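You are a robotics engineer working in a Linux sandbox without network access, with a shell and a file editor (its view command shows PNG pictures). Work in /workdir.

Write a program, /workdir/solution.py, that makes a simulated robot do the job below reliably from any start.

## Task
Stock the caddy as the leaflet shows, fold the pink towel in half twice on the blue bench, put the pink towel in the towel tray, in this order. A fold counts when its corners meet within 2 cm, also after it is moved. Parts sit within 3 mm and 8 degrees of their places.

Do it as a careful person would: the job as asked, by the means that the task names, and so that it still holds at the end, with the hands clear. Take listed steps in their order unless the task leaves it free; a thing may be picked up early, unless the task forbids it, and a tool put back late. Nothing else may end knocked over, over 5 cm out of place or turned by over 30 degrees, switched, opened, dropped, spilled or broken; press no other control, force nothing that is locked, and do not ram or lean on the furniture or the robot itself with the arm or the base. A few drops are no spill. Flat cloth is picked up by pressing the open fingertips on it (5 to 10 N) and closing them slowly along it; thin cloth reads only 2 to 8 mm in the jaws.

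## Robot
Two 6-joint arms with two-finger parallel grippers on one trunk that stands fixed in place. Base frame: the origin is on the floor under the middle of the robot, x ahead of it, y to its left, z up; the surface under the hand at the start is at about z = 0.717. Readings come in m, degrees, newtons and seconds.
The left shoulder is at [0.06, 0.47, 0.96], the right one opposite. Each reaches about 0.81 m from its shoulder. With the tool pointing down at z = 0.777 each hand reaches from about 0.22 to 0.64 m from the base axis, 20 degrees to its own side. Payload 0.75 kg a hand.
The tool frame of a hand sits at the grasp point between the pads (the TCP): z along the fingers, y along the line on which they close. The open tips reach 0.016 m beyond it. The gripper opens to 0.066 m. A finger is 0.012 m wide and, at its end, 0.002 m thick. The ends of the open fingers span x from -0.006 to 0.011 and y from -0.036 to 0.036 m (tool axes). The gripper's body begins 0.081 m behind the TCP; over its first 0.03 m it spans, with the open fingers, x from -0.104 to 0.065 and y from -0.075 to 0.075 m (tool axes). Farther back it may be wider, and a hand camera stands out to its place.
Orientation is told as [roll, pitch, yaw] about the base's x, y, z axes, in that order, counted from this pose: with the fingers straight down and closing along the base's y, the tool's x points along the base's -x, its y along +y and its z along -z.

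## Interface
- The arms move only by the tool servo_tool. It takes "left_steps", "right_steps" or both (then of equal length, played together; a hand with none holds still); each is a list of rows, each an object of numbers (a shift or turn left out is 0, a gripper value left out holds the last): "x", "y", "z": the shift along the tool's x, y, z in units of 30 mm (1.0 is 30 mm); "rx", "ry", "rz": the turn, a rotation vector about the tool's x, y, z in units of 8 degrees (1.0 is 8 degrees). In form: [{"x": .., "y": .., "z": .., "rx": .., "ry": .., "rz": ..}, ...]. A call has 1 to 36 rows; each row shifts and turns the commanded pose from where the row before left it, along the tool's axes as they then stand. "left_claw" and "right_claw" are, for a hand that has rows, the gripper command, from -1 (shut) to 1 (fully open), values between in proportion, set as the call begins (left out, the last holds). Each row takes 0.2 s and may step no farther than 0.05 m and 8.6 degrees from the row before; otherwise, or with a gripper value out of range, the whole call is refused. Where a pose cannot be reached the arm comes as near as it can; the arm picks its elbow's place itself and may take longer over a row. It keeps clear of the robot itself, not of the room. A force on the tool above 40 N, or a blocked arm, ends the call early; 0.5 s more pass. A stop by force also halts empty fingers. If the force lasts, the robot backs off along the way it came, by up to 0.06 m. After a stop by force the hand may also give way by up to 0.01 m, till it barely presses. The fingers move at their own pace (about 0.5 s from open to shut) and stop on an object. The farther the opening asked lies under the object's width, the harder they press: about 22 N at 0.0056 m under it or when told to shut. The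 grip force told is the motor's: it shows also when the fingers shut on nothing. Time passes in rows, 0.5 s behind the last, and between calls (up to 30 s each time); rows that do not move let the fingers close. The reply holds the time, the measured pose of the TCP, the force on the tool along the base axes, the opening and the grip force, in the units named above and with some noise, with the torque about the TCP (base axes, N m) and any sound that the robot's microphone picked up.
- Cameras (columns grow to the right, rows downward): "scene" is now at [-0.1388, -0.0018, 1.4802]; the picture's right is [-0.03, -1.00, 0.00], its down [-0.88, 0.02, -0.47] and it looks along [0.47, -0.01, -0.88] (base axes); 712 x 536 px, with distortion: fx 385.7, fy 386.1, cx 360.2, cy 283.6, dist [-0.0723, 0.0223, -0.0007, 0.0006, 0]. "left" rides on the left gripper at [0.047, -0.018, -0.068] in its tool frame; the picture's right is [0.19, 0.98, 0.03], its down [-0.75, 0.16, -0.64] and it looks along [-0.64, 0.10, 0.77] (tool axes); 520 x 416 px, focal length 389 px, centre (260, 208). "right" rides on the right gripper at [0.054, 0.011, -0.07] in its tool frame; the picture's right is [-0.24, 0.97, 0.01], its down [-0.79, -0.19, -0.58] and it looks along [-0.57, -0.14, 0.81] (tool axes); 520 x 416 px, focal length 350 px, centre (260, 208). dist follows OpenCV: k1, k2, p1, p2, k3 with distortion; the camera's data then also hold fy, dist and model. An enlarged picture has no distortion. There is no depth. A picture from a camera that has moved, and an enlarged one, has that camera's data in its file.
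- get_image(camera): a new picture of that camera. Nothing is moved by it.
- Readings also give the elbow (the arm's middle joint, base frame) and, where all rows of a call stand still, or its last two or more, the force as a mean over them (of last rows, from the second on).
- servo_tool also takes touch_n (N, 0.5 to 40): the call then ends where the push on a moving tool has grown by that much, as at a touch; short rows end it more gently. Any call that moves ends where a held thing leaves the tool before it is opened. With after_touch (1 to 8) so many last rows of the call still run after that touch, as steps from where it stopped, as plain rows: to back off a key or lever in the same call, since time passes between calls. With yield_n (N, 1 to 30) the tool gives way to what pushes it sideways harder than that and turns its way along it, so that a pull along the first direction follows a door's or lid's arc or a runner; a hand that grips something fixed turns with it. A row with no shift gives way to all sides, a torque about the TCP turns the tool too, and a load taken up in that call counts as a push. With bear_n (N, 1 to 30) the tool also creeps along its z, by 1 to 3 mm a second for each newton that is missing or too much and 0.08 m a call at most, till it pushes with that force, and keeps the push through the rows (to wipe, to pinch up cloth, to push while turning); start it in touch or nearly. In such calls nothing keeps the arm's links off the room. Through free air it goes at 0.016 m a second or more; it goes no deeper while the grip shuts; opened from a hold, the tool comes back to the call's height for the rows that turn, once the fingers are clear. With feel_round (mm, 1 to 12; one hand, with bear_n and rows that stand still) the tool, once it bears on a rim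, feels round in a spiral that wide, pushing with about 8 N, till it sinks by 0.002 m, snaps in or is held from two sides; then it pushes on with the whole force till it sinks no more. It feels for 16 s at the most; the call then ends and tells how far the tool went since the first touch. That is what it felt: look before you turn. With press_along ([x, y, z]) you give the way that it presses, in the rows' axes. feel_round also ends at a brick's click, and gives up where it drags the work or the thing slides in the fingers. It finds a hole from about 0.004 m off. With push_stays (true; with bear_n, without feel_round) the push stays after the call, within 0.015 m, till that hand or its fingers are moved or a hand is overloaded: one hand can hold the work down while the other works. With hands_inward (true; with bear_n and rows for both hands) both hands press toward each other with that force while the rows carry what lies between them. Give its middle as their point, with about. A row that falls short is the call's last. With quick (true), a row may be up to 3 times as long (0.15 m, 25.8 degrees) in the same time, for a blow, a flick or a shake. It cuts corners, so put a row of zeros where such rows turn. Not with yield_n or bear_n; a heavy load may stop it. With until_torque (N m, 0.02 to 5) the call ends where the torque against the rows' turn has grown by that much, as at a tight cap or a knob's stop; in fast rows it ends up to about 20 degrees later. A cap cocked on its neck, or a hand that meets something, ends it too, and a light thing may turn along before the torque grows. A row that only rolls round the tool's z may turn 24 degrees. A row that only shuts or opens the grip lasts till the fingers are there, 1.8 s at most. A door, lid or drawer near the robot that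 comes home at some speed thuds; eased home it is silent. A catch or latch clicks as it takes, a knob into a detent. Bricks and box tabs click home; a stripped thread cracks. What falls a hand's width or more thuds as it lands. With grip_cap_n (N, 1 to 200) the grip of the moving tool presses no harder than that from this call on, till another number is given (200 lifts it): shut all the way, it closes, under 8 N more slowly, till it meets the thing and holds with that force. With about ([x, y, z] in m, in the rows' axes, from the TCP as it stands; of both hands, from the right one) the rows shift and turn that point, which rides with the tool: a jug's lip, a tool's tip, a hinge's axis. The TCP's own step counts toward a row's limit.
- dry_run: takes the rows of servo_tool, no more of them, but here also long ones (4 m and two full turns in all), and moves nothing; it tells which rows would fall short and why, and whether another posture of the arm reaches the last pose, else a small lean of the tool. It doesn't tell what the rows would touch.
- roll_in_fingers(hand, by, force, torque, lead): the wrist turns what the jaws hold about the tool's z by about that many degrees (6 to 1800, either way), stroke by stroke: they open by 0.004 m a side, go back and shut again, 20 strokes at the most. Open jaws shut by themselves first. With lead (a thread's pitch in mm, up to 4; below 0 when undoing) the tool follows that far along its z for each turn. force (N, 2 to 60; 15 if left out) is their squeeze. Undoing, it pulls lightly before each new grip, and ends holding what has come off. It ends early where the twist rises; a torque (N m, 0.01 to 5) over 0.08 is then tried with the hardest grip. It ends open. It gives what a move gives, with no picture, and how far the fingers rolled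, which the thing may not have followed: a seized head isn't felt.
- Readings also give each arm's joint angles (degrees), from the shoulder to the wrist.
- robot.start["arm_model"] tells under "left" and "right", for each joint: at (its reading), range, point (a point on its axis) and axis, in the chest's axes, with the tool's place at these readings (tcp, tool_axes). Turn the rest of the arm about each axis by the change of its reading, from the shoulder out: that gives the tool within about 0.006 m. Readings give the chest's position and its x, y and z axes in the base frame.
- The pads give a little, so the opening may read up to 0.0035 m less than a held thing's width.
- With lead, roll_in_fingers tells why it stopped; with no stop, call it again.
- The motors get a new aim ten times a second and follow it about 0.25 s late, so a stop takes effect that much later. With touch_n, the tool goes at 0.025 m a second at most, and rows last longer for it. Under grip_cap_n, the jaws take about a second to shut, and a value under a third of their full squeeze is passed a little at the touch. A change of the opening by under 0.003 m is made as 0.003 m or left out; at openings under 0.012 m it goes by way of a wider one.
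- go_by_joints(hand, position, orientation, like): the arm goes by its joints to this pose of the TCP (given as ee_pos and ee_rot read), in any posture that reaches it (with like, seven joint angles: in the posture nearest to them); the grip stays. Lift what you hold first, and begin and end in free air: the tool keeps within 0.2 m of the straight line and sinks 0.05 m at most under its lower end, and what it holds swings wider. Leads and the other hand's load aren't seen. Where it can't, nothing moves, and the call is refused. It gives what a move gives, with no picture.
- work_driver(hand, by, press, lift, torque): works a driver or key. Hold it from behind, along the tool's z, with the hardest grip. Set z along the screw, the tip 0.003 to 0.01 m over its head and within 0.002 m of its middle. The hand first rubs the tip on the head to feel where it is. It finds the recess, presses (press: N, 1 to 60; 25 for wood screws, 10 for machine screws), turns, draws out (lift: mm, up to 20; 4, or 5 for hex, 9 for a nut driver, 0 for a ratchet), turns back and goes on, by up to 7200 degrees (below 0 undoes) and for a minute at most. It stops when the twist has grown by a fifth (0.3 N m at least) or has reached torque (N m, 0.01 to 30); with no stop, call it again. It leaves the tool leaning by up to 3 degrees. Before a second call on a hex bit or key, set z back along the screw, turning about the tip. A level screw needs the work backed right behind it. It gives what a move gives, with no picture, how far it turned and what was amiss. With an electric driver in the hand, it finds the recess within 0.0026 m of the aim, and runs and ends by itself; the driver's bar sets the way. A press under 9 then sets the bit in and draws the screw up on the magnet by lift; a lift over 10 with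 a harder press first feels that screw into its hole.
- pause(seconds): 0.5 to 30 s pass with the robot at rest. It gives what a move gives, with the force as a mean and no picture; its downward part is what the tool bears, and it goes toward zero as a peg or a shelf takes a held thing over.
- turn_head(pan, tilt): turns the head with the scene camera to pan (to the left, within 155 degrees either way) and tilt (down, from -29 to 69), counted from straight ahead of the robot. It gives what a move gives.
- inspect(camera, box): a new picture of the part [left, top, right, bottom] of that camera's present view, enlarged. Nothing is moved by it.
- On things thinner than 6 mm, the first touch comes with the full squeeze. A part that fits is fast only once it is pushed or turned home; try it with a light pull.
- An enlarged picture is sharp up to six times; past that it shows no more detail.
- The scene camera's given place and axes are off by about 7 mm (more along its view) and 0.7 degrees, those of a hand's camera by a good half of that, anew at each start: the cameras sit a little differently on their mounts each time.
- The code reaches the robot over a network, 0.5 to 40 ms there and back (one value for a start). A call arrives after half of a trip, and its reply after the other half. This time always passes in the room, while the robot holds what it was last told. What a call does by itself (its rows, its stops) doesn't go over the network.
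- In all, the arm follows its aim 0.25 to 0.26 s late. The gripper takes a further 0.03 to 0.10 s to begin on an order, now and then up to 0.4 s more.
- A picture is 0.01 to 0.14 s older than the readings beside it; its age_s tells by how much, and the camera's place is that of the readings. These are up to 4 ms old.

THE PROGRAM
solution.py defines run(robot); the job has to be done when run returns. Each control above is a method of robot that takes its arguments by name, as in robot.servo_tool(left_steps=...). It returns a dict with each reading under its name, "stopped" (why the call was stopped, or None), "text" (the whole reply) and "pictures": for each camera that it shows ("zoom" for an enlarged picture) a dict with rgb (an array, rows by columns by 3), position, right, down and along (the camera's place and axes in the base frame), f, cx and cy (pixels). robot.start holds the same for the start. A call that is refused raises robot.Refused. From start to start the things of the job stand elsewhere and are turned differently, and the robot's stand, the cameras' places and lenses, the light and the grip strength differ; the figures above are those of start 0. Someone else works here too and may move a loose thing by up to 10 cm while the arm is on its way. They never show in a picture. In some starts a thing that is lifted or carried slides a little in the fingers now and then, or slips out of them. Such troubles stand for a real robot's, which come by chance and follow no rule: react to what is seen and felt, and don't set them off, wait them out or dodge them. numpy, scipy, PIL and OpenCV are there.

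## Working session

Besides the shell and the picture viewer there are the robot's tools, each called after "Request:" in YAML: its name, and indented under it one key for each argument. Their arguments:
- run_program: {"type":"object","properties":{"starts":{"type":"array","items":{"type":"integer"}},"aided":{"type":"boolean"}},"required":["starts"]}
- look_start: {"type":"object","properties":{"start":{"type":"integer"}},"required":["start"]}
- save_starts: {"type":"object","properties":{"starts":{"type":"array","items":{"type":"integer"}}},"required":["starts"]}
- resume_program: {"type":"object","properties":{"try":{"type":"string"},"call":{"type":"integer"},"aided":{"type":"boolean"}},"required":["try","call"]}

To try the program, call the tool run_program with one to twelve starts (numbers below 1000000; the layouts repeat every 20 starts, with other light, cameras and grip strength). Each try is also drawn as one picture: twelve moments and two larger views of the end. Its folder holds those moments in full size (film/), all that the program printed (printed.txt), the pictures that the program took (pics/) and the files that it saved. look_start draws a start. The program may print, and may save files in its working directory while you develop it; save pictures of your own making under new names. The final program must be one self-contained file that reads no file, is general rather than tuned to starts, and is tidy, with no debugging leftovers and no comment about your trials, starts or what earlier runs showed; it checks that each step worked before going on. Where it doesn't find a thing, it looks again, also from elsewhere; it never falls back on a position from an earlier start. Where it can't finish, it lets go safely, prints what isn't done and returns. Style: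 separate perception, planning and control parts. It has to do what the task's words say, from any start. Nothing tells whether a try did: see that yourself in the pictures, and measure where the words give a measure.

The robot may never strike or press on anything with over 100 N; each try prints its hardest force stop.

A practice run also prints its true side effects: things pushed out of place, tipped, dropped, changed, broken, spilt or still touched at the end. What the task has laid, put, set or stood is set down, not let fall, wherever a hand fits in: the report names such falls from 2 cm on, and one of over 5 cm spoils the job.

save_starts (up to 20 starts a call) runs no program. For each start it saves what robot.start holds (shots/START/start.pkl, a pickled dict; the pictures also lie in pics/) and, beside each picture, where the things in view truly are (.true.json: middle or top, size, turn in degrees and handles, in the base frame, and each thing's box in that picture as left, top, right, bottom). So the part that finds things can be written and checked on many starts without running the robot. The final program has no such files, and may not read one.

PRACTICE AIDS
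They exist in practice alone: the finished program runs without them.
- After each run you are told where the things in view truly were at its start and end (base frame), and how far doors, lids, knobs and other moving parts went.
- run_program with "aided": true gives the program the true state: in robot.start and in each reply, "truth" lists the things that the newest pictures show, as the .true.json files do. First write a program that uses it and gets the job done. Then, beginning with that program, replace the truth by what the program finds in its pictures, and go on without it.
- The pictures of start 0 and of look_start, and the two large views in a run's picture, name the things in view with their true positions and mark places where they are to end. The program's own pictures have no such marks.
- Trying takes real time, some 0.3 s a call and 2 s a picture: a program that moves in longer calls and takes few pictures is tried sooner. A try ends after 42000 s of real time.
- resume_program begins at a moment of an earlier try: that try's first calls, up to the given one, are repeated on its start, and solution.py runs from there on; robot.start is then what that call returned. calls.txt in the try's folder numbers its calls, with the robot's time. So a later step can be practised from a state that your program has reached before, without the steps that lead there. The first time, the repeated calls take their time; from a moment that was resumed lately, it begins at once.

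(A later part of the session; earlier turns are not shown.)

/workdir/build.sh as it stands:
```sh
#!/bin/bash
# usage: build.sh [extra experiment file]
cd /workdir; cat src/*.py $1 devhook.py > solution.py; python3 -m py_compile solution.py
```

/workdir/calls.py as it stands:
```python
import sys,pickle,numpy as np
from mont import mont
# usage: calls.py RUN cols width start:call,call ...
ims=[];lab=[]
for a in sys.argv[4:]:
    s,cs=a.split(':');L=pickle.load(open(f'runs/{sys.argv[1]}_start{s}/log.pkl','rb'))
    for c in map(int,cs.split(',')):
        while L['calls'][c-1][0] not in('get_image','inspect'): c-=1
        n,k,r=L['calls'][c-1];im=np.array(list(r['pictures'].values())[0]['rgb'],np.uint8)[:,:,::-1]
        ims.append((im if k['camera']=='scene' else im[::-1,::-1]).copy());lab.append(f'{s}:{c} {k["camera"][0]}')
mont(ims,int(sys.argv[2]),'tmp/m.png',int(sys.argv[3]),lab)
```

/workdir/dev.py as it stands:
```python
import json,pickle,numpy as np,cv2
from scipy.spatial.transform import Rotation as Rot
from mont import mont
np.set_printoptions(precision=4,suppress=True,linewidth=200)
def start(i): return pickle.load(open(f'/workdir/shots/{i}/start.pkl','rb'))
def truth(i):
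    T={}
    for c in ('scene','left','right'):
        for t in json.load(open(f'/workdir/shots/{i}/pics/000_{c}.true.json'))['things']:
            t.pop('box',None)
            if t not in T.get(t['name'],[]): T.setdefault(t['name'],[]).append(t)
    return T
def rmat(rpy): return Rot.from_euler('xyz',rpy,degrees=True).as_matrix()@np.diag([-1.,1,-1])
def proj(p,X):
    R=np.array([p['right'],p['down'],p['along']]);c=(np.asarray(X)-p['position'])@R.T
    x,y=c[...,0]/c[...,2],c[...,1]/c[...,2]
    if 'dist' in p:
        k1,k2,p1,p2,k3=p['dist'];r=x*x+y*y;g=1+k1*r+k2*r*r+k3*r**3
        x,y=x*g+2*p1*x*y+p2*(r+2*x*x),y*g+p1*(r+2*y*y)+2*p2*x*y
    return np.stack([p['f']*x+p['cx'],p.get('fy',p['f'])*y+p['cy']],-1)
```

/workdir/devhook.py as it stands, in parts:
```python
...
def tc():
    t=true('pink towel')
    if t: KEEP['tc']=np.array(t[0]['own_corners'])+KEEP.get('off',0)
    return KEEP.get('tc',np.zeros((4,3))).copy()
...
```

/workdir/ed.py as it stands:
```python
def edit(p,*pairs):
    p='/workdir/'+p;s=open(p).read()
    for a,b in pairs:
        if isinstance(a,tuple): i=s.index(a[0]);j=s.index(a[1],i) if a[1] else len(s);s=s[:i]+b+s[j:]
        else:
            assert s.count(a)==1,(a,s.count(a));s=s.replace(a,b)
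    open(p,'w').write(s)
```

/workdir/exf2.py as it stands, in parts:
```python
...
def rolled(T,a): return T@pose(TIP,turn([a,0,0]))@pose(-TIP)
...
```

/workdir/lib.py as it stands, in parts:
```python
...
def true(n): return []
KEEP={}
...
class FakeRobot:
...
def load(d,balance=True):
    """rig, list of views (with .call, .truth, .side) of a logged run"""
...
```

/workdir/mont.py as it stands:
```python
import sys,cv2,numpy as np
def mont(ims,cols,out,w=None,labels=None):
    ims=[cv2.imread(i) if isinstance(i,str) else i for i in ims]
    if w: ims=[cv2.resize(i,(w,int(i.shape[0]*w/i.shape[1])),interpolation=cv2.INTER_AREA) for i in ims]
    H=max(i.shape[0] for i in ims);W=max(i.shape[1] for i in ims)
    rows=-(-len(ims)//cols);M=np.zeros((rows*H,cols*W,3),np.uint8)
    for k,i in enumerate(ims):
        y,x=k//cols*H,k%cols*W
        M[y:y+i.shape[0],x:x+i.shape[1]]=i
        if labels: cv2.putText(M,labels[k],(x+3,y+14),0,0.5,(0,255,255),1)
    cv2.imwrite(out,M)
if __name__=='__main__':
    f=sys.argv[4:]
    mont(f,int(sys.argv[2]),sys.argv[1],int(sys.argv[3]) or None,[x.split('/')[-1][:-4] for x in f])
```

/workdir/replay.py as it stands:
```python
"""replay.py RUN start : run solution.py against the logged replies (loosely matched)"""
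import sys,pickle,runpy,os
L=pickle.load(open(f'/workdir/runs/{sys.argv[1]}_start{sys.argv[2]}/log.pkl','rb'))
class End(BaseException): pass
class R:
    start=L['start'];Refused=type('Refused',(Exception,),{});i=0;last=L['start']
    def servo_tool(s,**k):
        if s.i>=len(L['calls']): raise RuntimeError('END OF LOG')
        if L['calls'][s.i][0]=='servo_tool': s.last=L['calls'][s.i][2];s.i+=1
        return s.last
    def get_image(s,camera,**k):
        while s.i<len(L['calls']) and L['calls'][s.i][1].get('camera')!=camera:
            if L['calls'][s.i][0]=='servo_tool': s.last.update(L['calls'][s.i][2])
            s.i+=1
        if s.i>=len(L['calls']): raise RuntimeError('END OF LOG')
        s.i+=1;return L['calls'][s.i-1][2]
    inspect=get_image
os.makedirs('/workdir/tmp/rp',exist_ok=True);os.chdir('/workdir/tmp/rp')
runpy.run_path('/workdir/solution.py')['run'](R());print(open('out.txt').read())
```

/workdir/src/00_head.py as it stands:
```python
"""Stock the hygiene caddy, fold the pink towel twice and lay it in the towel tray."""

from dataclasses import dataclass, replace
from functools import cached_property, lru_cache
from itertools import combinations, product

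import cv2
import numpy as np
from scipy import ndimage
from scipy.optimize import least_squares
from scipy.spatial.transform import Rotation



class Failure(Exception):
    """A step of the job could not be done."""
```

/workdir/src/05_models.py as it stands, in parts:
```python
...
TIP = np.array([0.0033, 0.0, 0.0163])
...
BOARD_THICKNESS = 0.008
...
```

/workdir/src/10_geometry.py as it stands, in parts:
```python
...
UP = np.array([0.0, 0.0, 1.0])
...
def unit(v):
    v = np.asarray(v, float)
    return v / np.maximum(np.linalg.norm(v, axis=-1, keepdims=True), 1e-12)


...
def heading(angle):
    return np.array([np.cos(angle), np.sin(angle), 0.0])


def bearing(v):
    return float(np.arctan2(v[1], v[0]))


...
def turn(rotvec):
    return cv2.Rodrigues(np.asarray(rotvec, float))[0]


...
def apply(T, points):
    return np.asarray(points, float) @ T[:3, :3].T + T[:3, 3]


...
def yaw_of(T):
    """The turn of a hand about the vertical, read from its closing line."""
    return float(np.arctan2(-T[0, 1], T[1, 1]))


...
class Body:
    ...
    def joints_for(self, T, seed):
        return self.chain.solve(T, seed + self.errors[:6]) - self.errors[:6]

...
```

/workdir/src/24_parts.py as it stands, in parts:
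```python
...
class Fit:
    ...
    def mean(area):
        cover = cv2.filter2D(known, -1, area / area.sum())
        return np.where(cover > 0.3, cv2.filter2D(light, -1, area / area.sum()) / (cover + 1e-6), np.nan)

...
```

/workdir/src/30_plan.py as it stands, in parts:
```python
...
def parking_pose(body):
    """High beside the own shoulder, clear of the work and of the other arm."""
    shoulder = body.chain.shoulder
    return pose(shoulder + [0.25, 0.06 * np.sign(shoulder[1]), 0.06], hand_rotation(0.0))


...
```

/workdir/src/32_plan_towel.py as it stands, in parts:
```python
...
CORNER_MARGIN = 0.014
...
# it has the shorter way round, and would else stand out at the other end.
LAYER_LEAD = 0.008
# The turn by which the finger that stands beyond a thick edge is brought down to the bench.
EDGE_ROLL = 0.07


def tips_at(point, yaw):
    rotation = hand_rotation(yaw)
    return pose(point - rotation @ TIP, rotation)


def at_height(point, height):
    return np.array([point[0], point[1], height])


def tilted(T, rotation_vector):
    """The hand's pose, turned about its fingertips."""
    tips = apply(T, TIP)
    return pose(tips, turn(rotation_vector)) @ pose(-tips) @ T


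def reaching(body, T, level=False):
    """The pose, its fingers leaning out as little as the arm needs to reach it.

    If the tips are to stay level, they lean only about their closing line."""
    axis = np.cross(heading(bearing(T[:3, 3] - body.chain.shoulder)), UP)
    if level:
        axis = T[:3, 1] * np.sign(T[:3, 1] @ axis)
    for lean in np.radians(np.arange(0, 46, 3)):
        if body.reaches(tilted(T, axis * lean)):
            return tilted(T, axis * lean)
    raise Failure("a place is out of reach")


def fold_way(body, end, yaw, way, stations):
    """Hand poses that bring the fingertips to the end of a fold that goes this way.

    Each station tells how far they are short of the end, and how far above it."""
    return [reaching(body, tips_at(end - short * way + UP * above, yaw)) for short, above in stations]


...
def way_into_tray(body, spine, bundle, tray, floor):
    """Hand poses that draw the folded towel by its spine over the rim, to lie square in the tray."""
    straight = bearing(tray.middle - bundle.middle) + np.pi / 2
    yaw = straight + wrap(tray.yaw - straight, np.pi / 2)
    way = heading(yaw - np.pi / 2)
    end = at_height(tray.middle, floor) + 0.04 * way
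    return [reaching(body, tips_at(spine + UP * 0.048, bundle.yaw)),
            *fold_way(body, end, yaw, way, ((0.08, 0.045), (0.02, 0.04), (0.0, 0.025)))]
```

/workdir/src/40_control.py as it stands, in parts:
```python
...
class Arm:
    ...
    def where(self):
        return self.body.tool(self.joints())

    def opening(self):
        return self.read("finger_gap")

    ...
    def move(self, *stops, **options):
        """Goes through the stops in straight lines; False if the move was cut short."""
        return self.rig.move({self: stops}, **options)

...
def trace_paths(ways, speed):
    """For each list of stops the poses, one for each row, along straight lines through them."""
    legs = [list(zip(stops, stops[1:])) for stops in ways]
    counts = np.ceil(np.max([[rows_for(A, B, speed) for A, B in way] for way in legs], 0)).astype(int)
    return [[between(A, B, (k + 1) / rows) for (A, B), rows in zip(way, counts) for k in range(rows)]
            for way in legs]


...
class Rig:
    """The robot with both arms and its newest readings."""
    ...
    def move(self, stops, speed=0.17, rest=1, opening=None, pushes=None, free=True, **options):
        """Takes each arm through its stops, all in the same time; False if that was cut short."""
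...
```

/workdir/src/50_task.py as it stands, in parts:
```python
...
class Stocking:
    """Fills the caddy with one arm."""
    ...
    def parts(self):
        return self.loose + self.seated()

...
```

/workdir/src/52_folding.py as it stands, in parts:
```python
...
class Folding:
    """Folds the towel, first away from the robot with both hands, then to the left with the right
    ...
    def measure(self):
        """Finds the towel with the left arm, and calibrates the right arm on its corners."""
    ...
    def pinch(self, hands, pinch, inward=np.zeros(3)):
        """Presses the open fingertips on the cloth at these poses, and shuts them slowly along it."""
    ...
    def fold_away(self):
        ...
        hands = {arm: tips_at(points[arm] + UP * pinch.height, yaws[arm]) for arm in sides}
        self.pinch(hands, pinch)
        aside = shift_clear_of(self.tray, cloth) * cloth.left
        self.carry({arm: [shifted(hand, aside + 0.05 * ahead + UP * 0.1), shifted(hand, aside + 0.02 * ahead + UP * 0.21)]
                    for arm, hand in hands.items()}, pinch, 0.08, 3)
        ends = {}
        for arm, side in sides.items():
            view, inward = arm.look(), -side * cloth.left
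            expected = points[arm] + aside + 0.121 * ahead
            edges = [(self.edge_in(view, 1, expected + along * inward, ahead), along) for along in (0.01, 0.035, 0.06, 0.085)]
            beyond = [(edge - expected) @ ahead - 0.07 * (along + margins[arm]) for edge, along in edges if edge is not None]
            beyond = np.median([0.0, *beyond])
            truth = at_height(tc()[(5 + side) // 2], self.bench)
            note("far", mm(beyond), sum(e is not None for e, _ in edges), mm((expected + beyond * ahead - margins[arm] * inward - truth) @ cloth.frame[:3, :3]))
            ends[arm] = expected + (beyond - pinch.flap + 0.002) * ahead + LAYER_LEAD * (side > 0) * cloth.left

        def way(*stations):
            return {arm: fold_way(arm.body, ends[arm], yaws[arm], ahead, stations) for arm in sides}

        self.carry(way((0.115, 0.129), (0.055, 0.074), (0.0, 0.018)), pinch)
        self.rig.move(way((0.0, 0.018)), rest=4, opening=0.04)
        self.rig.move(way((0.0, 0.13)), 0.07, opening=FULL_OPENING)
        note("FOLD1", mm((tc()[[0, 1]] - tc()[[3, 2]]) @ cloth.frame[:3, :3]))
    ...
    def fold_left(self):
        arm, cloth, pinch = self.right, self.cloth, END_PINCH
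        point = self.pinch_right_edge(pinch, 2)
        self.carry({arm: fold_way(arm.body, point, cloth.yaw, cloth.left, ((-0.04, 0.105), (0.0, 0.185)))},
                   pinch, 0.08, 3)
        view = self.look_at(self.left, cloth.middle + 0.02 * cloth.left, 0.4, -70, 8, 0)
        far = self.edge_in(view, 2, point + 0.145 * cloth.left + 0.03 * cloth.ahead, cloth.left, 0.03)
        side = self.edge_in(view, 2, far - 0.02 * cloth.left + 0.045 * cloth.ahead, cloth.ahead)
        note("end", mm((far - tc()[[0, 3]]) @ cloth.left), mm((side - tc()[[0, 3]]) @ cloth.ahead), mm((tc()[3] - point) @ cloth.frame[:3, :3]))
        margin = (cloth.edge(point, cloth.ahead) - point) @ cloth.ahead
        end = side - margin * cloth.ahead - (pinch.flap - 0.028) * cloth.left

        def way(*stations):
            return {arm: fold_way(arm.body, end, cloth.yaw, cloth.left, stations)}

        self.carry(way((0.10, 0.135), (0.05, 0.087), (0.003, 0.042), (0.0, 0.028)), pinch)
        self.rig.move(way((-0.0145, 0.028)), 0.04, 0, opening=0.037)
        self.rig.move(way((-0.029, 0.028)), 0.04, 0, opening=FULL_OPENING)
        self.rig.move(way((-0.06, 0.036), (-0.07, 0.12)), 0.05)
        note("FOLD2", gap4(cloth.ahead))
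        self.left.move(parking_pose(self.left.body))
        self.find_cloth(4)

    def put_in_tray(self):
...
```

View /workdir/tmp/m.png

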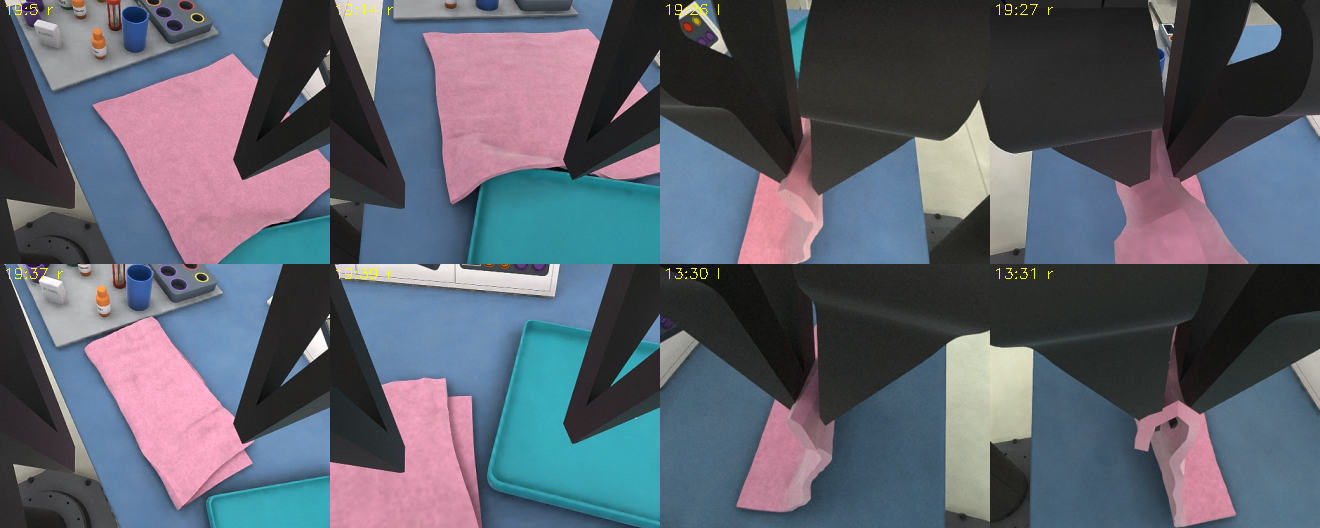

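```bash
cd /workdir && python3 - <<'E'
from ed import edit
edit('src/52_folding.py',
 ('expected = points[arm] + aside + 0.121 * ahead','expected = points[arm] + 0.8 * aside + 0.121 * ahead'),
 ('''            ends[arm] = expected + (beyond - pinch.flap + 0.002) * ahead + LAYER_LEAD * (side > 0) * cloth.left''',
  '''            flap = pinch.flap + 0.25 * (margins[arm] - CORNER_MARGIN)
            ends[arm] = expected + (beyond - flap + 0.002) * ahead + LAYER_LEAD[arm.side] * cloth.left'''),
 ('(pinch.flap - 0.028) * cloth.left','(pinch.flap - 0.026) * cloth.left'))
edit('src/32_plan_towel.py',
 ('LAYER_LEAD = 0.008','LAYER_LEAD = {"left": 0.011, "right": 0.003}'),
 ('EDGE_ROLL = 0.07\n','''EDGE_ROLL = 0.07
# The rim draws the upper layers back; fingers that point the way of the drag make up for that.
DRAG_ROLL = 0.65
'''),
 (('    return [reaching(body, tips_at(spine',None),'''    start = spine + 0.02 * way + UP * 0.048
    stations = ((start, bundle.yaw), (end - 0.08 * way + UP * 0.045, yaw),
                (end - 0.02 * way + UP * 0.04, yaw), (end + UP * 0.025, yaw))
    return [reaching(body, tilted(tips_at(point, turned), -DRAG_ROLL * heading(turned)))
            for point, turned in stations]
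'''),
 ('floor) + 0.04 * way','floor) + 0.05 * way'))
E
cat > ex12.py <<'E'
def run(robot):
    rig=Rig(robot)
    rig.right.move(parking_pose(rig.right.body))
    S=Stocking(rig.left);S.measure()
    F=Folding(rig,S.caddy.board_height-BOARD_THICKNESS,S.parts());F.measure()
    KEEP['off']=at_height((F.cloth.corners-tc()).mean(0),0)
    F.fold_away();F.fold_left();F.put_in_tray()
E
python3 - <<'E'
from lib import *
from types import SimpleNamespace as NS
rig=Rig(FakeRobot(start(0)));b=rig.right.body
import glob
for s in range(20):
    T=[t for f in glob.glob(f'shots/{s}/pics/*.true.json') for t in (lambda j:j if isinstance(j,list) else j['things'])(json.load(open(f)))]
    try: c=np.array([t for t in T if t['name']=='pink towel'][0]['own_corners']);t=[t for t in T if t['name']=='towel tray' and 'centre' in t][0]
    except IndexError: print(s,'?');continue
    X=unit(c[3]-c[0]);Y=np.cross(UP,X);sp=(c[0]+c[1])/2+.06*X
    tray=NS(middle=np.array(t['centre']),yaw=np.radians(t.get('turn',t.get('yaw'))));W=way_into_tray(b,sp,NS(middle=sp+.08*Y,yaw=bearing(X)),tray,c[0,2])
    q=b.chain.home;Q=[]
    for P in trace_paths([[tips_at(sp,bearing(X)),*W]],.05)[0]: q=b.joints_for(P,q);Q.append(np.degrees(q))
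    Q=np.array(Q);print(s,round(np.degrees(yaw_of(W[-1]))),'tilt',[round(np.degrees(np.arccos(-P[2,2]))) for P in W],Q.min(0).round()[3:],Q.max(0).round()[3:],np.abs(np.diff(Q,axis=0)).max().round())
print(np.degrees(b.chain.limits).T.round())
E
```

```text
0 9 tilt [20, 37, 37, 37] [-36.  66.  48.] [-3. 79. 73.] 3.0
1 0 tilt [26, 37, 37, 37] [-37.  66.  43.] [-5. 88. 64.] 6.0
2 ?
3 -14 tilt [24, 37, 37, 37] [-29.  65.  55.] [-4. 89. 70.] 7.0
4 -2 tilt [27, 37, 37, 37] [-39.  62.  49.] [-4. 96. 71.] 9.0
5 ?
6 5 tilt [32, 37, 37, 37] [-42.  62.  39.] [-6. 93. 54.] 8.0
7 24 tilt [22, 37, 37, 37] [-41.  67.  24.] [-4. 80. 70.] 4.0Traceback (most recent call last):
  File "<stdin>", line 10, in <module>
  File "/workdir/src/32_plan_towel.py", line 95, in way_into_tray
    return [reaching(body, tilted(tips_at(point, turned), -DRAG_ROLL * heading(turned)))
            ~~~~~~~~^^^^^^^^^^^^^^^^^^^^^^^^^^^^^^^^^^^^^^^^^^^^^^^^^^^^^^^^^^^^^^^^^^^^
  File "/workdir/src/32_plan_towel.py", line 61, in reaching
    raise Failure("a place is out of reach")
lib.Failure: a place is out of reach
```

```bash
cd /workdir && python3 - <<'E'
from ed import edit
edit('src/32_plan_towel.py',
 (('    return [reaching(body, tilted(tips_at(point, turned)',None),'''    return [rolled(body, tips_at(point, turned)) for point, turned in stations]
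'''),
 ('def fold_way(','''def rolled(body, T):
    """The pose, its fingers pointing to its right as far as a drag wants and the arm allows."""
    for roll in np.linspace(DRAG_ROLL, 0.1, 6):
        with suppress(Failure):
            return reaching(body, tilted(T, roll * T[:3, 0]), level=True)
    return reaching(body, T)


def fold_way('''))
edit('src/00_head.py',('from dataclasses','from contextlib import suppress\nfrom dataclasses'))
E
cat > chk_tray.py <<'E'
from lib import *
from types import SimpleNamespace as NS
rig=Rig(FakeRobot(start(0)));b=rig.right.body
import glob
for s in range(20):
    T=[t for f in glob.glob(f'shots/{s}/pics/*.true.json') for t in (lambda j:j if isinstance(j,list) else j['things'])(json.load(open(f)))]
    try: c=np.array([t for t in T if t['name']=='pink towel'][0]['own_corners']);t=[t for t in T if t['name']=='towel tray' and 'centre' in t][0]
    except IndexError: continue
    X=unit(c[3]-c[0]);Y=np.cross(UP,X);sp=(c[0]+c[1])/2+.06*X
    tray=NS(middle=np.array(t['centre']),yaw=np.radians(t.get('turn',t.get('yaw'))));W=way_into_tray(b,sp,NS(middle=sp+.08*Y,yaw=bearing(X)),tray,c[0,2])
    q=b.chain.home;Q=[]
    for P in trace_paths([[reaching(b,tips_at(sp,bearing(X))),*W]],.05)[0]: q=b.joints_for(P,q);Q.append(np.degrees(q))
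    Q=np.array(Q);f=lambda P:np.degrees(np.arcsin((turn(-UP*yaw_of(P))@P[:3,2])[:2])).round().astype(int).tolist()
    try: p=f(reaching(b,tilted(tips_at(sp+.02*Y,bearing(X)),EDGE_ROLL*X),True))
    except Failure: p=None
    print(s,round(np.degrees(yaw_of(W[-1]))),p,[f(P) for P in W],np.abs(np.diff(Q,axis=0)).max().round())
E
python3 chk_tray.py | tr -d ,
```

```text
0 9 [3 4] [[45 -21] [0 -37] [0 -37] [0 -37]] 6.0
1 0 [0 4] [[24 -34] [0 -37] [0 -37] [0 -37]] 6.0
3 -14 [0 4] [[30 -32] [0 -37] [0 -37] [0 -37]] 6.0
4 -2 [0 4] [[21 -34] [0 -37] [0 -37] [0 -37]] 7.0
6 5 [0 4] [[12 -36] [0 -37] [0 -37] [0 -37]] 5.0
7 24 [3 4] [[39 -24] [0 -37] [0 -37] [0 -37]] 6.0
8 16 None [[6 11] [9 -37] [3 -37] [3 -37]] 2.0
9 -20 None [[42 -4] [30 -32] [0 -37] [0 -37]] 9.0
11 -10 None [[36 -10] [0 -37] [0 -37] [0 -37]] 7.0
12 0 [0 4] [[24 -34] [0 -37] [0 -37] [0 -37]] 6.0
13 4 [0 4] [[9 -37] [0 -37] [0 -37] [0 -37]] 7.0
14 10 [6 4] [[45 -25] [0 -37] [0 -37] [0 -37]] 7.0
16 48 [0 4] [[36 -20] [0 -37] [0 -37] [0 -37]] 6.0
17 -15 [12 4] [[33 -15] [6 -37] [0 -37] [0 -37]] 7.0
18 6 [12 4] [[39 -14] [0 -37] [0 -37] [0 -37]] 7.0
19 -17 [6 4] [[39 -24] [3 -37] [0 -37] [0 -37]] 6.0
```

```bash
cd /workdir && sed -i 's|sp=(c\[0\]+c\[1\])/2+.06\*X|sp=c[1]+.06*X+.03*Y|' chk_tray.py && python3 chk_tray.py | tr -d , | grep -v '\[0 4\] \[\[0 -37\] \[0 -37\] \[0 -37\] \[0 -37\]\]'; ./build.sh ex12.py; python3 replay.py 012 0 | tail -3 | cut -c1-300
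```

```text
8 16 [0 4] [[30 -32] [9 -37] [3 -37] [3 -37]] 6.0
9 -20 [0 4] [[27 -33] [30 -32] [0 -37] [0 -37]] 5.0
11 -10 [0 4] [[9 -37] [0 -37] [0 -37] [0 -37]] 9.0
14 10 [0 4] [[3 -37] [0 -37] [0 -37] [0 -37]] 8.0
17 -15 [0 4] [[3 -37] [6 -37] [0 -37] [0 -37]] 9.0
18 6 [0 4] [[6 -37] [0 -37] [0 -37] [0 -37]] 9.0
19 -17 [0 4] [[3 -37] [3 -37] [0 -37] [0 -37]] 8.0Traceback (most recent call last):
  File "/workdir/replay.py", line 3, in <module>
    L=pickle.load(open(f'/workdir/runs/{sys.argv[1]}_start{sys.argv[2]}/log.pkl','rb'))
                  ~~~~^^^^^^^^^^^^^^^^^^^^^^^^^^^^^^^^^^^^^^^^^^^^^^^^^^^^^^^^^^^^^^^^
FileNotFoundError: [Errno 2] No such file or directory: '/workdir/runs/012_start0/log.pkl'
```

```bash
cd /workdir && python3 - <<'E'
from ed import edit
edit('src/32_plan_towel.py',
 ('def reaching(body, T, level=False):','def reaching(body, T, level=False, most=45):'),
 ('np.arange(0, 46, 3)','np.arange(0, most + 1, 3)'),
 ('roll * T[:3, 0]), level=True)','roll * T[:3, 0]), level=True, most=9)'))
E
./build.sh ex12.py; grep -l sightings runs/*/out.txt | head -3; f=$(grep -l sightings runs/*/out.txt | head -1 | sed 's|runs/||;s|_start| |;s|/out.txt||'); python3 replay.py $f | tail -5 | cut -c1-300
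```

```text
Traceback (most recent call last):
  File "/workdir/replay.py", line 3, in <module>
    L=pickle.load(open(f'/workdir/runs/{sys.argv[1]}_start{sys.argv[2]}/log.pkl','rb'))
                                        ~~~~~~~~^^^
IndexError: list index out of range
```

```bash
cd /workdir && python3 -m pyflakes solution.py 2>&1 | head -5; for f in $(grep -l calibrate_on_towel runs/01*/solution.py); do d=$(dirname $f); echo -n "$d $(grep -c calib $d/out.txt 2>/dev/null); "; done; python3 replay.py 013 0 | tail -4 | cut -c1-300
```

```text
python3.13: No module named pyflakes
runs/013_start0 2; runs/013_start13 2; runs/013_start14 2; runs/013_start16 2; runs/013_start19 2; runs/013_start2 2; runs/014_start0 0; runs/014_start14 0; runs/014_start16 0; runs/015_start0 0; runs/015_start14 0; runs/015_start16 0; runs/016_start0 0; runs/016_start14 0; runs/016_start16 0; runs/017_start0 0; runs/017_start14 0; runs/017_start16 0; runs/018_start0 0; runs/018_start14 0; runs/018_start16 0; runs/019_start0 0; runs/019_start14 0; runs/019_start16 0; [34 61s] survey 5 [469, 21, 720] [320, 314] 0.5729 0.9256
[35 65s] EXC RuntimeError: END OF LOG [('get_image', "if s.i>=len(L['calls']): raise RuntimeEr"), ('call', 'r = getattr(self.r, name)(**k)'), ('look', 'return self.view_of(self.rig.robot.get_i'), ('look_at', 'return arm.look()'), ('look_at', 'view = look_at(arm, target, *how, self.b'), ('measure', '
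[35 65s] wall 11.38 cpu 11.96
```

Request:
run_program:
  starts: [4,7,18,8,9,5]
  aided: true

```text
start 4: the program ran to its end; ended at 178 s after 103 calls; force stops 0; side effects: hc towel is still touched; picture: runs/028_start4/film.png
truly, at the start (base frame, m): mouthwash beaker middle [0.44, 0.184, 0.765], turned -96.0 degrees; polish tub middle [0.46, 0.372, 0.75], turned 46.0 degrees; brushing timer middle [0.395, 0.36, 0.764], turned 150.0 degrees; microbrush tube middle [0.34, 0.351, 0.761], turned 172.0 degrees; mixing pot middle [0.355, 0.394, 0.747], turned -106.0 degrees; mixing pot middle [0.326, 0.201, 0.747], turned -118.0 degrees; varnish bottle middle [0.388, 0.286, 0.759], turned -133.0 degrees; varnish bottle middle [0.374, 0.191, 0.759], turned -96.0 degrees; floss dispenser middle [0.452, 0.304, 0.752], turned 127.0 degrees; pink towel middle [0.442, -0.06, 0.724], its own corners [[0.303, 0.113, 0.724], [0.272, -0.188, 0.725], [0.573, -0.225, 0.724], [0.605, 0.075, 0.724]], 100% lying open; blue bench top [0.566, -0.077, 0.721], turned -96.0 degrees; hygiene set-up board middle [0.454, 0.271, 0.725], turned -96.0 degrees; hygiene caddy middle [0.559, 0.261, 0.741], turned -96.0 degrees; caddy leaflet middle [0.74, -0.134, 0.849], turned -103.0 degrees; towel tray middle [0.444, -0.396, 0.731], turned -92.0 degrees
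truly, at the end (base frame, m): mouthwash beaker middle [0.44, 0.184, 0.765], turned -96.0 degrees; polish tub middle [0.46, 0.372, 0.75], turned 46.0 degrees; brushing timer middle [0.395, 0.36, 0.764], turned 150.0 degrees; microbrush tube middle [0.34, 0.351, 0.761], turned 172.0 degrees; mixing pot middle [0.355, 0.394, 0.747], turned -106.0 degrees; mixing pot middle [0.326, 0.201, 0.747], turned -118.0 degrees; varnish bottle middle [0.388, 0.286, 0.759], turned -133.0 degrees; varnish bottle middle [0.374, 0.191, 0.759], turned -96.0 degrees; floss dispenser middle [0.452, 0.304, 0.752], turned 127.0 degrees; pink towel middle [0.356, -0.05, 0.731], its own corners [[0.444, 0.088, 0.736], [0.397, -0.191, 0.762], [0.379, -0.2, 0.733], [0.442, 0.084, 0.724]], 48% lying open; blue bench top [0.566, -0.077, 0.721], turned -96.0 degrees; towel tray middle [0.444, -0.396, 0.731], turned -92.0 degrees; caddy leaflet middle [0.74, -0.134, 0.849], turned -103.0 degrees; hygiene set-up board middle [0.454, 0.271, 0.725], turned -96.0 degrees; cassette set-up board middle [0.695, -0.089, 0.526], turned -96.0 degrees
the hand")
<run_path>.Failure: the towel is not in the hand

start 7: the program ran to its end; ended at 171 s after 101 calls; force stops 0; side effects: hc towel is still touched; picture: runs/028_start7/film.png
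truly, at the start (base frame, m): mouthwash beaker middle [0.442, 0.254, 0.77], turned -86.0 degrees; polish tub middle [0.337, 0.395, 0.754], turned -143.0 degrees; brushing timer middle [0.446, 0.329, 0.768], turned 151.0 degrees; microbrush tube middle [0.442, 0.458, 0.765], turned 55.0 degrees; mixing pot middle [0.274, 0.42, 0.751], turned 132.0 degrees; mixing pot middle [0.291, 0.243, 0.751], turned 178.0 degrees; varnish bottle middle [0.342, 0.342, 0.763], turned -178.0 degrees; varnish bottle middle [0.372, 0.249, 0.763], turned -86.0 degrees; floss dispenser middle [0.409, 0.392, 0.756], turned -143.0 degrees; pink towel middle [0.484, 0.011, 0.727], its own corners [[0.319, 0.158, 0.727], [0.337, -0.144, 0.728], [0.64, -0.132, 0.727], [0.622, 0.17, 0.727]], 100% lying open; blue bench top [0.608, 0.014, 0.724], turned -86.0 degrees; towel tray top [0.557, -0.295, 0.728], turned -66.0 degrees; hygiene set-up board middle [0.442, 0.339, 0.728], turned -86.0 degrees; hygiene caddy middle [0.552, 0.346, 0.745], turned -86.0 degrees; towel tray middle [0.557, -0.295, 0.734], turned -66.0 degrees
truly, at the end (base frame, m): mouthwash beaker middle [0.442, 0.254, 0.77], turned -86.0 degrees; polish tub middle [0.337, 0.395, 0.754], turned -143.0 degrees; brushing timer middle [0.446, 0.329, 0.768], turned 151.0 degrees; microbrush tube middle [0.442, 0.458, 0.765], turned 55.0 degrees; mixing pot middle [0.274, 0.42, 0.751], turned 132.0 degrees; mixing pot middle [0.291, 0.243, 0.751], turned 178.0 degrees; varnish bottle middle [0.342, 0.342, 0.763], turned -178.0 degrees; varnish bottle middle [0.372, 0.249, 0.763], turned -86.0 degrees; floss dispenser middle [0.409, 0.392, 0.756], turned -143.0 degrees; pink towel middle [0.395, 0.006, 0.733], its own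 corners [[0.457, 0.156, 0.734], [0.46, -0.123, 0.76], [0.448, -0.137, 0.749], [0.455, 0.151, 0.727]], 48% lying open; blue bench top [0.608, 0.014, 0.724], turned -86.0 degrees; towel tray top [0.557, -0.295, 0.728], turned -66.0 degrees; towel tray middle [0.557, -0.295, 0.734], turned -66.0 degrees; hygiene set-up board middle [0.442, 0.339, 0.728], turned -86.0 degrees; hygiene caddy middle [0.552, 0.346, 0.745], turned -86.0 degrees; caddy leaflet middle [0.778, 0.094, 0.848], turned -88.0 degrees
the hand")
<run_path>.Failure: the towel is not in the hand

start 18: the program ran to its end; ended at 176 s after 101 calls; force stops 0; side effects: hc towel is still touched; picture: runs/028_start18/film.png
truly, at the start (base frame, m): mouthwash beaker middle [0.498, 0.259, 0.757], turned -96.0 degrees; polish tub middle [0.508, 0.4, 0.743], turned 95.0 degrees; brushing timer middle [0.521, 0.332, 0.756], turned 154.0 degrees; microbrush tube middle [0.403, 0.347, 0.754], turned 105.0 degrees; mixing pot middle [0.38, 0.434, 0.74], turned 142.0 degrees; mixing pot middle [0.34, 0.307, 0.74], turned 101.0 degrees; varnish bottle middle [0.456, 0.41, 0.752], turned 54.0 degrees; varnish bottle middle [0.423, 0.268, 0.752], turned -96.0 degrees; floss dispenser middle [0.345, 0.367, 0.745], turned 125.0 degrees; pink towel middle [0.496, 0.004, 0.718], its own corners [[0.359, 0.179, 0.718], [0.323, -0.122, 0.719], [0.624, -0.163, 0.718], [0.66, 0.137, 0.718]], 100% lying open; blue bench top [0.619, -0.014, 0.715], turned -96.0 degrees; hygiene set-up board middle [0.511, 0.335, 0.719], turned -96.0 degrees; hygiene caddy middle [0.628, 0.322, 0.735], turned -96.0 degrees; towel tray middle [0.465, -0.328, 0.726], turned -84.0 degrees
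truly, at the end (base frame, m): mouthwash beaker middle [0.498, 0.259, 0.757], turned -96.0 degrees; polish tub middle [0.508, 0.4, 0.743], turned 95.0 degrees; brushing timer middle [0.521, 0.332, 0.756], turned 154.0 degrees; mixing pot middle [0.38, 0.434, 0.74], turned 142.0 degrees; mixing pot middle [0.34, 0.307, 0.74], turned 101.0 degrees; varnish bottle middle [0.456, 0.41, 0.752], turned 54.0 degrees; floss dispenser middle [0.345, 0.367, 0.745], turned 125.0 degrees; pink towel middle [0.415, 0.015, 0.724], its own corners [[0.502, 0.159, 0.719], [0.455, -0.124, 0.752], [0.435, -0.132, 0.73], [0.502, 0.145, 0.718]], 48% lying open; blue bench top [0.619, -0.014, 0.715], turned -96.0 degrees; towel tray top [0.465, -0.328, 0.72], turned -84.0 degrees; towel tray middle [0.465, -0.328, 0.726], turned -84.0 degrees; hygiene set-up board middle [0.511, 0.335, 0.719], turned -96.0 degrees; caddy leaflet middle [0.838, 0.037, 0.84], turned -96.0 degrees
the hand")
<run_path>.Failure: the towel is not in the hand

start 8: the program ran to its end; ended at 184 s after 99 calls; force stops 0; side effects: hc towel is still touched; picture: runs/028_start8/film.png
truly, at the start (base frame, m): mouthwash beaker middle [0.414, 0.343, 0.756], turned -89.0 degrees; polish tub middle [0.393, 0.483, 0.74], turned -176.0 degrees; brushing timer middle [0.433, 0.423, 0.755], turned 143.0 degrees; microbrush tube middle [0.342, 0.536, 0.752], turned -31.0 degrees; mixing pot middle [0.425, 0.545, 0.737], turned 36.0 degrees; mixing pot middle [0.304, 0.323, 0.737], turned -127.0 degrees; varnish bottle middle [0.317, 0.452, 0.75], turned -98.0 degrees; varnish bottle middle [0.348, 0.342, 0.75], turned -89.0 degrees; floss dispenser middle [0.268, 0.403, 0.743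], turned -108.0 degrees; pink towel middle [0.444, 0.097, 0.713], its own corners [[0.286, 0.253, 0.713], [0.289, -0.05, 0.714], [0.593, -0.052, 0.713], [0.589, 0.251, 0.713]], 100% lying open; blue bench top [0.568, 0.095, 0.71], turned -89.0 degrees; towel tray top [0.557, -0.224, 0.714], turned -74.0 degrees; hygiene set-up board middle [0.417, 0.427, 0.714], turned -89.0 degrees; hygiene caddy middle [0.521, 0.429, 0.731], turned -89.0 degrees; towel tray middle [0.557, -0.224, 0.721], turned -74.0 degrees
truly, at the end (base frame, m): mouthwash beaker middle [0.414, 0.343, 0.756], turned -89.0 degrees; polish tub middle [0.393, 0.483, 0.74], turned -176.0 degrees; brushing timer middle [0.433, 0.423, 0.755], turned 143.0 degrees; microbrush tube middle [0.342, 0.536, 0.752], turned -31.0 degrees; mixing pot middle [0.425, 0.545, 0.737], turned 36.0 degrees; mixing pot middle [0.304, 0.323, 0.737], turned -127.0 degrees; varnish bottle middle [0.317, 0.452, 0.75], turned -98.0 degrees; varnish bottle middle [0.348, 0.342, 0.75], turned -89.0 degrees; floss dispenser middle [0.268, 0.403, 0.743], turned -108.0 degrees; pink towel middle [0.359, 0.098, 0.721], its own corners [[0.431, 0.25, 0.725], [0.419, -0.023, 0.769], [0.407, -0.045, 0.75], [0.433, 0.239, 0.713]], 50% lying open; blue bench top [0.568, 0.095, 0.71], turned -89.0 degrees; towel tray top [0.557, -0.224, 0.714], turned -74.0 degrees; towel tray middle [0.557, -0.224, 0.721], turned -74.0 degrees; hygiene set-up board middle [0.417, 0.427, 0.714], turned -89.0 degrees; hygiene caddy middle [0.521, 0.429, 0.731], turned -89.0 degrees; caddy leaflet middle [0.731, 0.208, 0.845], turned -95.0 degrees
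the hand")
<run_path>.Failure: the towel is not in the hand

start 9: the program ran to its end; ended at 247 s after 145 calls; force stops 0; side effects: none; picture: runs/028_start9/film.png
truly, at the start (base frame, m): mouthwash beaker middle [0.441, 0.334, 0.757], turned -88.0 degrees; polish tub middle [0.425, 0.525, 0.743], turned 96.0 degrees; brushing timer middle [0.366, 0.446, 0.756], turned 172.0 degrees; microbrush tube middle [0.452, 0.445, 0.753], turned 159.0 degrees; mixing pot middle [0.277, 0.51, 0.74], turned -166.0 degrees; mixing pot middle [0.316, 0.305, 0.74], turned -60.0 degrees; varnish bottle middle [0.355, 0.507, 0.751], turned 94.0 degrees; varnish bottle middle [0.366, 0.331, 0.751], turned -88.0 degrees; floss dispenser middle [0.283, 0.402, 0.745], turned 162.0 degrees; pink towel middle [0.477, 0.089, 0.718], its own corners [[0.315, 0.241, 0.718], [0.325, -0.061, 0.719], [0.629, -0.058, 0.718], [0.619, 0.245, 0.718]], 100% lying open; blue bench top [0.601, 0.089, 0.715], turned -88.0 degrees; towel tray top [0.489, -0.211, 0.719], turned -110.0 degrees; hygiene set-up board middle [0.443, 0.418, 0.719], turned -88.0 degrees; towel tray middle [0.489, -0.211, 0.726], turned -110.0 degrees; hygiene caddy middle [0.561, 0.422, 0.734], turned -88.0 degrees
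truly, at the end (base frame, m): mouthwash beaker middle [0.441, 0.334, 0.757], turned -88.0 degrees; polish tub middle [0.425, 0.525, 0.743], turned 96.0 degrees; brushing timer middle [0.366, 0.446, 0.756], turned 172.0 degrees; microbrush tube middle [0.452, 0.445, 0.753], turned 159.0 degrees; mixing pot middle [0.277, 0.51, 0.74], turned -166.0 degrees; mixing pot middle [0.316, 0.305, 0.74], turned -60.0 degrees; varnish bottle middle [0.355, 0.507, 0.751], turned 94.0 degrees; varnish bottle middle [0.366, 0.331, 0.751], turned -88.0 degrees; floss dispenser middle [0.283, 0.402, 0.745], turned 162.0 degrees; pink towel middle [0.475, -0.214, 0.733], its own corners [[0.556, -0.177, 0.727], [0.557, -0.158, 0.728], [0.559, -0.171, 0.738], [0.555, -0.156, 0.722]], 24% lying open; blue bench top [0.601, 0.089, 0.715], turned -88.0 degrees; towel tray top [0.492, -0.235, 0.719], turned -108.0 degrees; towel tray middle [0.492, -0.235, 0.726], turned -108.0 degrees; hygiene set-up board middle [0.443, 0.418, 0.719], turned -88.0 degrees; hygiene caddy middle [0.561, 0.422, 0.734], turned -88.0 degrees

start 5: the program ran to its end; ended at 248 s after 144 calls; force stops 0; side effects: none; picture: runs/028_start5/film.png
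truly, at the start (base frame, m): mouthwash beaker middle [0.453, 0.24, 0.76], turned -85.0 degrees; polish tub middle [0.418, 0.412, 0.745], turned -119.0 degrees; brushing timer middle [0.437, 0.32, 0.759], turned 80.0 degrees; microbrush tube middle [0.391, 0.357, 0.756], turned -25.0 degrees; mixing pot middle [0.288, 0.381, 0.742], turned -98.0 degrees; mixing pot middle [0.297, 0.254, 0.742], turned -36.0 degrees; varnish bottle middle [0.339, 0.348, 0.754], turned -135.0 degrees; varnish bottle middle [0.38, 0.234, 0.754], turned -85.0 degrees; floss dispenser middle [0.309, 0.32, 0.747], turned 110.0 degrees; pink towel middle [0.499, -0.012, 0.717], its own corners [[0.331, 0.134, 0.717], [0.353, -0.168, 0.718], [0.656, -0.152, 0.717], [0.635, 0.15, 0.717]], 100% lying open; blue bench top [0.623, -0.007, 0.714], turned -85.0 degrees; towel tray top [0.6, -0.324, 0.718], turned -119.0 degrees; hygiene set-up board middle [0.452, 0.316, 0.719], turned -85.0 degrees; hygiene caddy middle [0.566, 0.325, 0.735], turned -85.0 degrees
truly, at the end (base frame, m): mouthwash beaker middle [0.453, 0.24, 0.76], turned -85.0 degrees; polish tub middle [0.418, 0.412, 0.745], turned -119.0 degrees; brushing timer middle [0.437, 0.32, 0.759], turned 80.0 degrees; microbrush tube middle [0.391, 0.357, 0.756], turned -25.0 degrees; mixing pot middle [0.288, 0.381, 0.742], turned -98.0 degrees; mixing pot middle [0.297, 0.254, 0.742], turned -36.0 degrees; varnish bottle middle [0.339, 0.348, 0.754], turned -135.0 degrees; varnish bottle middle [0.38, 0.234, 0.754], turned -85.0 degrees; floss dispenser middle [0.309, 0.32, 0.747], turned 110.0 degrees; pink towel middle [0.607, -0.336, 0.732], its own corners [[0.575, -0.245, 0.727], [0.57, -0.24, 0.733], [0.578, -0.243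, 0.738], [0.575, -0.248, 0.721]], 27% lying open; blue bench top [0.623, -0.007, 0.714], turned -85.0 degrees; towel tray top [0.6, -0.324, 0.718], turned -119.0 degrees; towel tray middle [0.6, -0.324, 0.724], turned -119.0 degrees; hygiene set-up board middle [0.452, 0.316, 0.719], turned -85.0 degrees; hygiene caddy middle [0.566, 0.325, 0.735], turned -85.0 degrees
```

```bash
cd /workdir && cat > tw.sh <<'E'
for d in runs/$1_start*; do echo == $d; grep -e FOLD -e LAID -e ' gap' -e EXC -e FAIL -e sightings -e thud -e 'in tray' $2 $d/out.txt | cut -d' ' -f3- | tr -d "'," | cut -c1-260 | tr '\n' ';'; echo; done
E
bash tw.sh 028
```

```text
== runs/028_start18
sightings 10 7;gap [0.0043 0.004];FOLD1 [[-3 15 1] [7 19 6]];gap [0.0066];EXC <run_path>.Failure: the towel is not in the hand [(check_hold raise Failure("the towel is not in the h) (pinch self.check_hold(hands pinch)) (pinch_right_edge self.pinch({arm: reaching(arm.body hand) (fold_left point = self.pinch_right_edge(pinch 2))];
== runs/028_start4
sightings 13 7;gap [0.0043 0.0039];FOLD1 [[1 6 13] [2 7 11]];gap [0.0066];EXC <run_path>.Failure: the towel is not in the hand [(check_hold raise Failure("the towel is not in the h) (pinch self.check_hold(hands pinch)) (pinch_right_edge self.pinch({arm: reaching(arm.body hand) (fold_left point = self.pinch_right_edge(pinch 2))];
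== runs/028_start5
sightings 10 5;gap [0.0044 0.0038];FOLD1 [[-3 9 12] [4 15 10]];gap [0.0091];FOLD2 (x [-1 -2 -1] y [8 13 3] xy 13 3d 17);gap [0.0089];LAID (x [3 5 6] y [1 8 0] xy 9 3d 18);in tray [-7 -18 -3] -26;
== runs/028_start7
sightings 16 5;gap [0.0046 0.0039];FOLD1 [[2 8 8] [2 15 5]];gap [0.0065];EXC <run_path>.Failure: the towel is not in the hand [(check_hold raise Failure("the towel is not in the h) (pinch self.check_hold(hands pinch)) (pinch_right_edge self.pinch({arm: reaching(arm.body hand) (fold_left point = self.pinch_right_edge(pinch 2))];
== runs/028_start8
sightings 11 5;gap [0.0043 0.0049];FOLD1 [[-2 11 11] [-2 11 15]];gap [0.0065];EXC <run_path>.Failure: the towel is not in the hand [(check_hold raise Failure("the towel is not in the h) (pinch self.check_hold(hands pinch)) (pinch_right_edge self.pinch({arm: reaching(arm.body hand) (fold_left point = self.pinch_right_edge(pinch 2))];
== runs/028_start9
sightings 11 6;gap [0.0045 0.0041];FOLD1 [[4 3 6] [0 2 6]];gap [0.0119];FOLD2 (x [4 0 1] y [0 19 1] xy 19 3d 21);gap [0.0132];LAID (x [8 3 9] y [-19 -1 -13] xy 21 3d 22);in tray [-11 -8 -3] -21;
```

```bash
cd /workdir && cat > an7.py <<'E'
from lib import *
import sys,re
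for d in sys.argv[1:]:
    rig,V,c,L=load('runs/'+d);a=rig.right
    n=[int(re.match(r'\[(\d+)',l)[1]) for l in open(f'runs/{d}/out.txt') if '] gap' in l][1 if d[:3] in('023','028') else 0]
    row=[];c0=None
    for i in range(n-7,n):
        r=L['calls'][i][2];rig.state=r;T=a.where();g=a.opening();cs=np.array([t for t in r['truth'] if t['name']=='pink towel'][0]['own_corners'])+L['keep']['off']
        if c0 is None: c0=cs;b=cs[3,2]-.003;Y=heading(yaw_of(T)+np.pi/2)
        o,inn=apply(T,TIP+[0,-g/2,0]),apply(T,TIP+[0,g/2,0])
        row.append('%d/%d %d/%d F%d'%((o-c0[2])@Y*1e3,round((o[2]-b)*1e3),(inn-c0[2])@Y*1e3,round((inn[2]-b)*1e3),r['right_force'][2]))
    print(d,n,g,' | '.join(row[1:-1]),'left end moved',np.round((cs-c0)[[0,3]]@Y*1e3))
E
python3 an7.py 023_start{0,2,13,16,19} 028_start{4,7,8,18,5,9}; python3 calls.py 028 4 330 4:94 7:92 18:92 9:92
```

```text
023_start0 47 0.012 -3/0 46/3 F9 | 6/1 44/3 F8 | 18/1 41/2 F11 | 28/2 42/3 F9 | 31/2 44/3 F8 left end moved [-10.  -8.]
023_start2 51 0.0124 -1/3 48/6 F9 | 6/3 45/6 F11 | 18/4 41/5 F12 | 26/4 40/5 F11 | 28/4 41/5 F11 left end moved [-15. -12.]
023_start13 54 0.0123 -1/1 48/4 F8 | 7/1 45/3 F8 | 17/1 41/3 F8 | 28/2 42/2 F8 | 30/2 42/2 F8 left end moved [-12. -10.]
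023_start16 48 0.007 -2/2 47/5 F10 | 5/2 41/4 F14 | 17/3 40/4 F13 | 27/3 41/4 F13 | 30/3 38/4 F13 left end moved [-12. -11.]
023_start19 48 0.0064 0/-3 50/0 F10 | 11/-2 47/0 F11 | 22/-1 47/0 F12 | 33/0 45/0 F13 | 36/0 44/0 F12 left end moved [-9. -9.]
028_start4 103 0.0066 -3/-1 46/2 F9 | 5/0 42/2 F11 | 16/1 41/2 F11 | 30/1 42/2 F15 | 32/1 40/2 F15 left end moved [-12. -10.]
028_start7 101 0.0065 0/1 49/4 F10 | 8/1 46/4 F12 | 21/2 46/3 F12 | 32/3 44/3 F14 | 36/3 43/3 F12 left end moved [-10.  -7.]
028_start8 99 0.0065 -3/0 46/3 F9 | 9/0 44/2 F10 | 21/1 44/2 F9 | 31/2 44/2 F5 | 34/2 41/2 F3 left end moved [-6. -6.]
028_start18 101 0.0066 -1/1 49/4 F12 | 10/1 47/3 F10 | 22/1 45/3 F10 | 33/2 45/2 F8 | 36/2 43/2 F8 left end moved [-7. -6.]
028_start5 101 0.0091 -1/2 48/5 F9 | 6/2 43/4 F10 | 17/3 42/4 F10 | 27/3 41/4 F11 | 30/3 40/4 F8 left end moved [-12. -11.]
028_start9 102 0.0119 -1/1 48/4 F10 | 8/1 44/3 F11 | 20/2 43/3 F12 | 30/2 44/3 F12 | 31/2 44/3 F12 left end moved [-11.  -9.]
```

```bash
cd /workdir && sed -i "s/^    print(d,n,g.*/    X=np.cross(Y,UP);print(d,n,g,'x from far edge',np.round((c0[[1,2]]-(o+inn)\/2)@X*1e3),'recess',round((c0[1]-c0[2])@Y*1e3),'after',[np.round(np.r_[(cs[k]-(o+inn)\/2)@Y,cs[k,2]-o[2]]*1e3).tolist() for k in (1,2)])/" an7.py && python3 an7.py 023_start{0,2,13} 028_start{9,5} 023_start{16,19} 028_start{4,7,8,18}; python3 - <<'E'
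import pickle
L=pickle.load(open('/workdir/runs/028_start4/log.pkl','rb'));print([t for t in L['calls'][-1][2]['truth'] if t['name']=='pink towel']);print(L['calls'][-1][2]['text'][:300]);print([(i+1,c[2]['stopped']) for i,c in enumerate(L['calls']) if c[2].get('stopped')])
E
grep -c 'held thing' runs/02[38]*/out.txt | tr '\n' ' '; ls runs/028_start4/film | tr '\n' ' '
```

```text
023_start0 47 0.012 x from far edge [70. 68.] recess 20 after [[-18.0, 29.0], [-39.0, 15.0]]
023_start2 51 0.0124 x from far edge [69. 68.] recess 9 after [[-28.0, 29.0], [-45.0, 4.0]]
023_start13 54 0.0123 x from far edge [71. 70.] recess 12 after [[-30.0, 24.0], [-39.0, 11.0]]
028_start9 102 0.0119 x from far edge [68. 68.] recess 2 after [[-35.0, 18.0], [-41.0, 5.0]]
028_start5 101 0.0091 x from far edge [72. 69.] recess 15 after [[-27.0, 19.0], [-43.0, 3.0]]
023_start16 48 0.007 x from far edge [69. 70.] recess 12 after [[-26.0, 26.0], [-36.0, 6.0]]
023_start19 48 0.0064 x from far edge [76. 55.] recess 24 after [[-27.0, 19.0], [-19.0, 15.0]]
028_start4 103 0.0066 x from far edge [69. 67.] recess 6 after [[-32.0, 24.0], [-44.0, -5.0]]
028_start7 101 0.0065 x from far edge [70. 68.] recess 14 after [[-30.0, 17.0], [-44.0, 6.0]]
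028_start8 99 0.0065 x from far edge [69. 71.] recess 11 after [[-10.0, 39.0], [-33.0, 20.0]]
028_start18 101 0.0066 x from far edge [71. 64.] recess 19 after [[-25.0, 21.0], [-36.0, -1.0]]
[{'name': 'pink towel', 'centre': [0.356, -0.05, 0.731], 'corners': [[0.397, -0.191, 0.762], [0.444, 0.088, 0.736], [0.302, 0.101, 0.735], [0.283, -0.184, 0.755]], 'top_z': 0.777, 'own_corners': [[0.444, 0.088, 0.736], [0.397, -0.191, 0.762], [0.379, -0.2, 0.733], [0.442, 0.084, 0.724]], 'lies_open': 0.48}]
t: 178.0
left_ee_pos: [0.3085, 0.5299, 1.0202]
left_ee_rot: [0.4, -1.2, -3.9]
left_force: [-0.2, -0.5, -1.2]
left_mean force: [0.17, -0.36, -1.9]
left_torque: [0.0, -0.04, -0.02]
left_finger_gap: 0.0659
left_grip_force: 0.1
left_joint angles: [-13.5, -19.8, 0.0, 117.9, 0.0, 80.7, -17.5]
left_elbow: 
[]
runs/023_start0/out.txt:0 runs/023_start13/out.txt:1 runs/023_start16/out.txt:1 runs/023_start19/out.txt:0 runs/023_start2/out.txt:1 runs/028_start18/out.txt:0 runs/028_start4/out.txt:0 runs/028_start5/out.txt:0 runs/028_start7/out.txt:0 runs/028_start8/out.txt:1 runs/028_start9/out.txt:0 00_0s.png 01_12s.png 02_28s.png 03_52s.png 04_64s.png 05_78s.png 06_90s.png 07_106s.png 08_119s.png 09_142s.png 10_161s.png 11_178s.png 
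```

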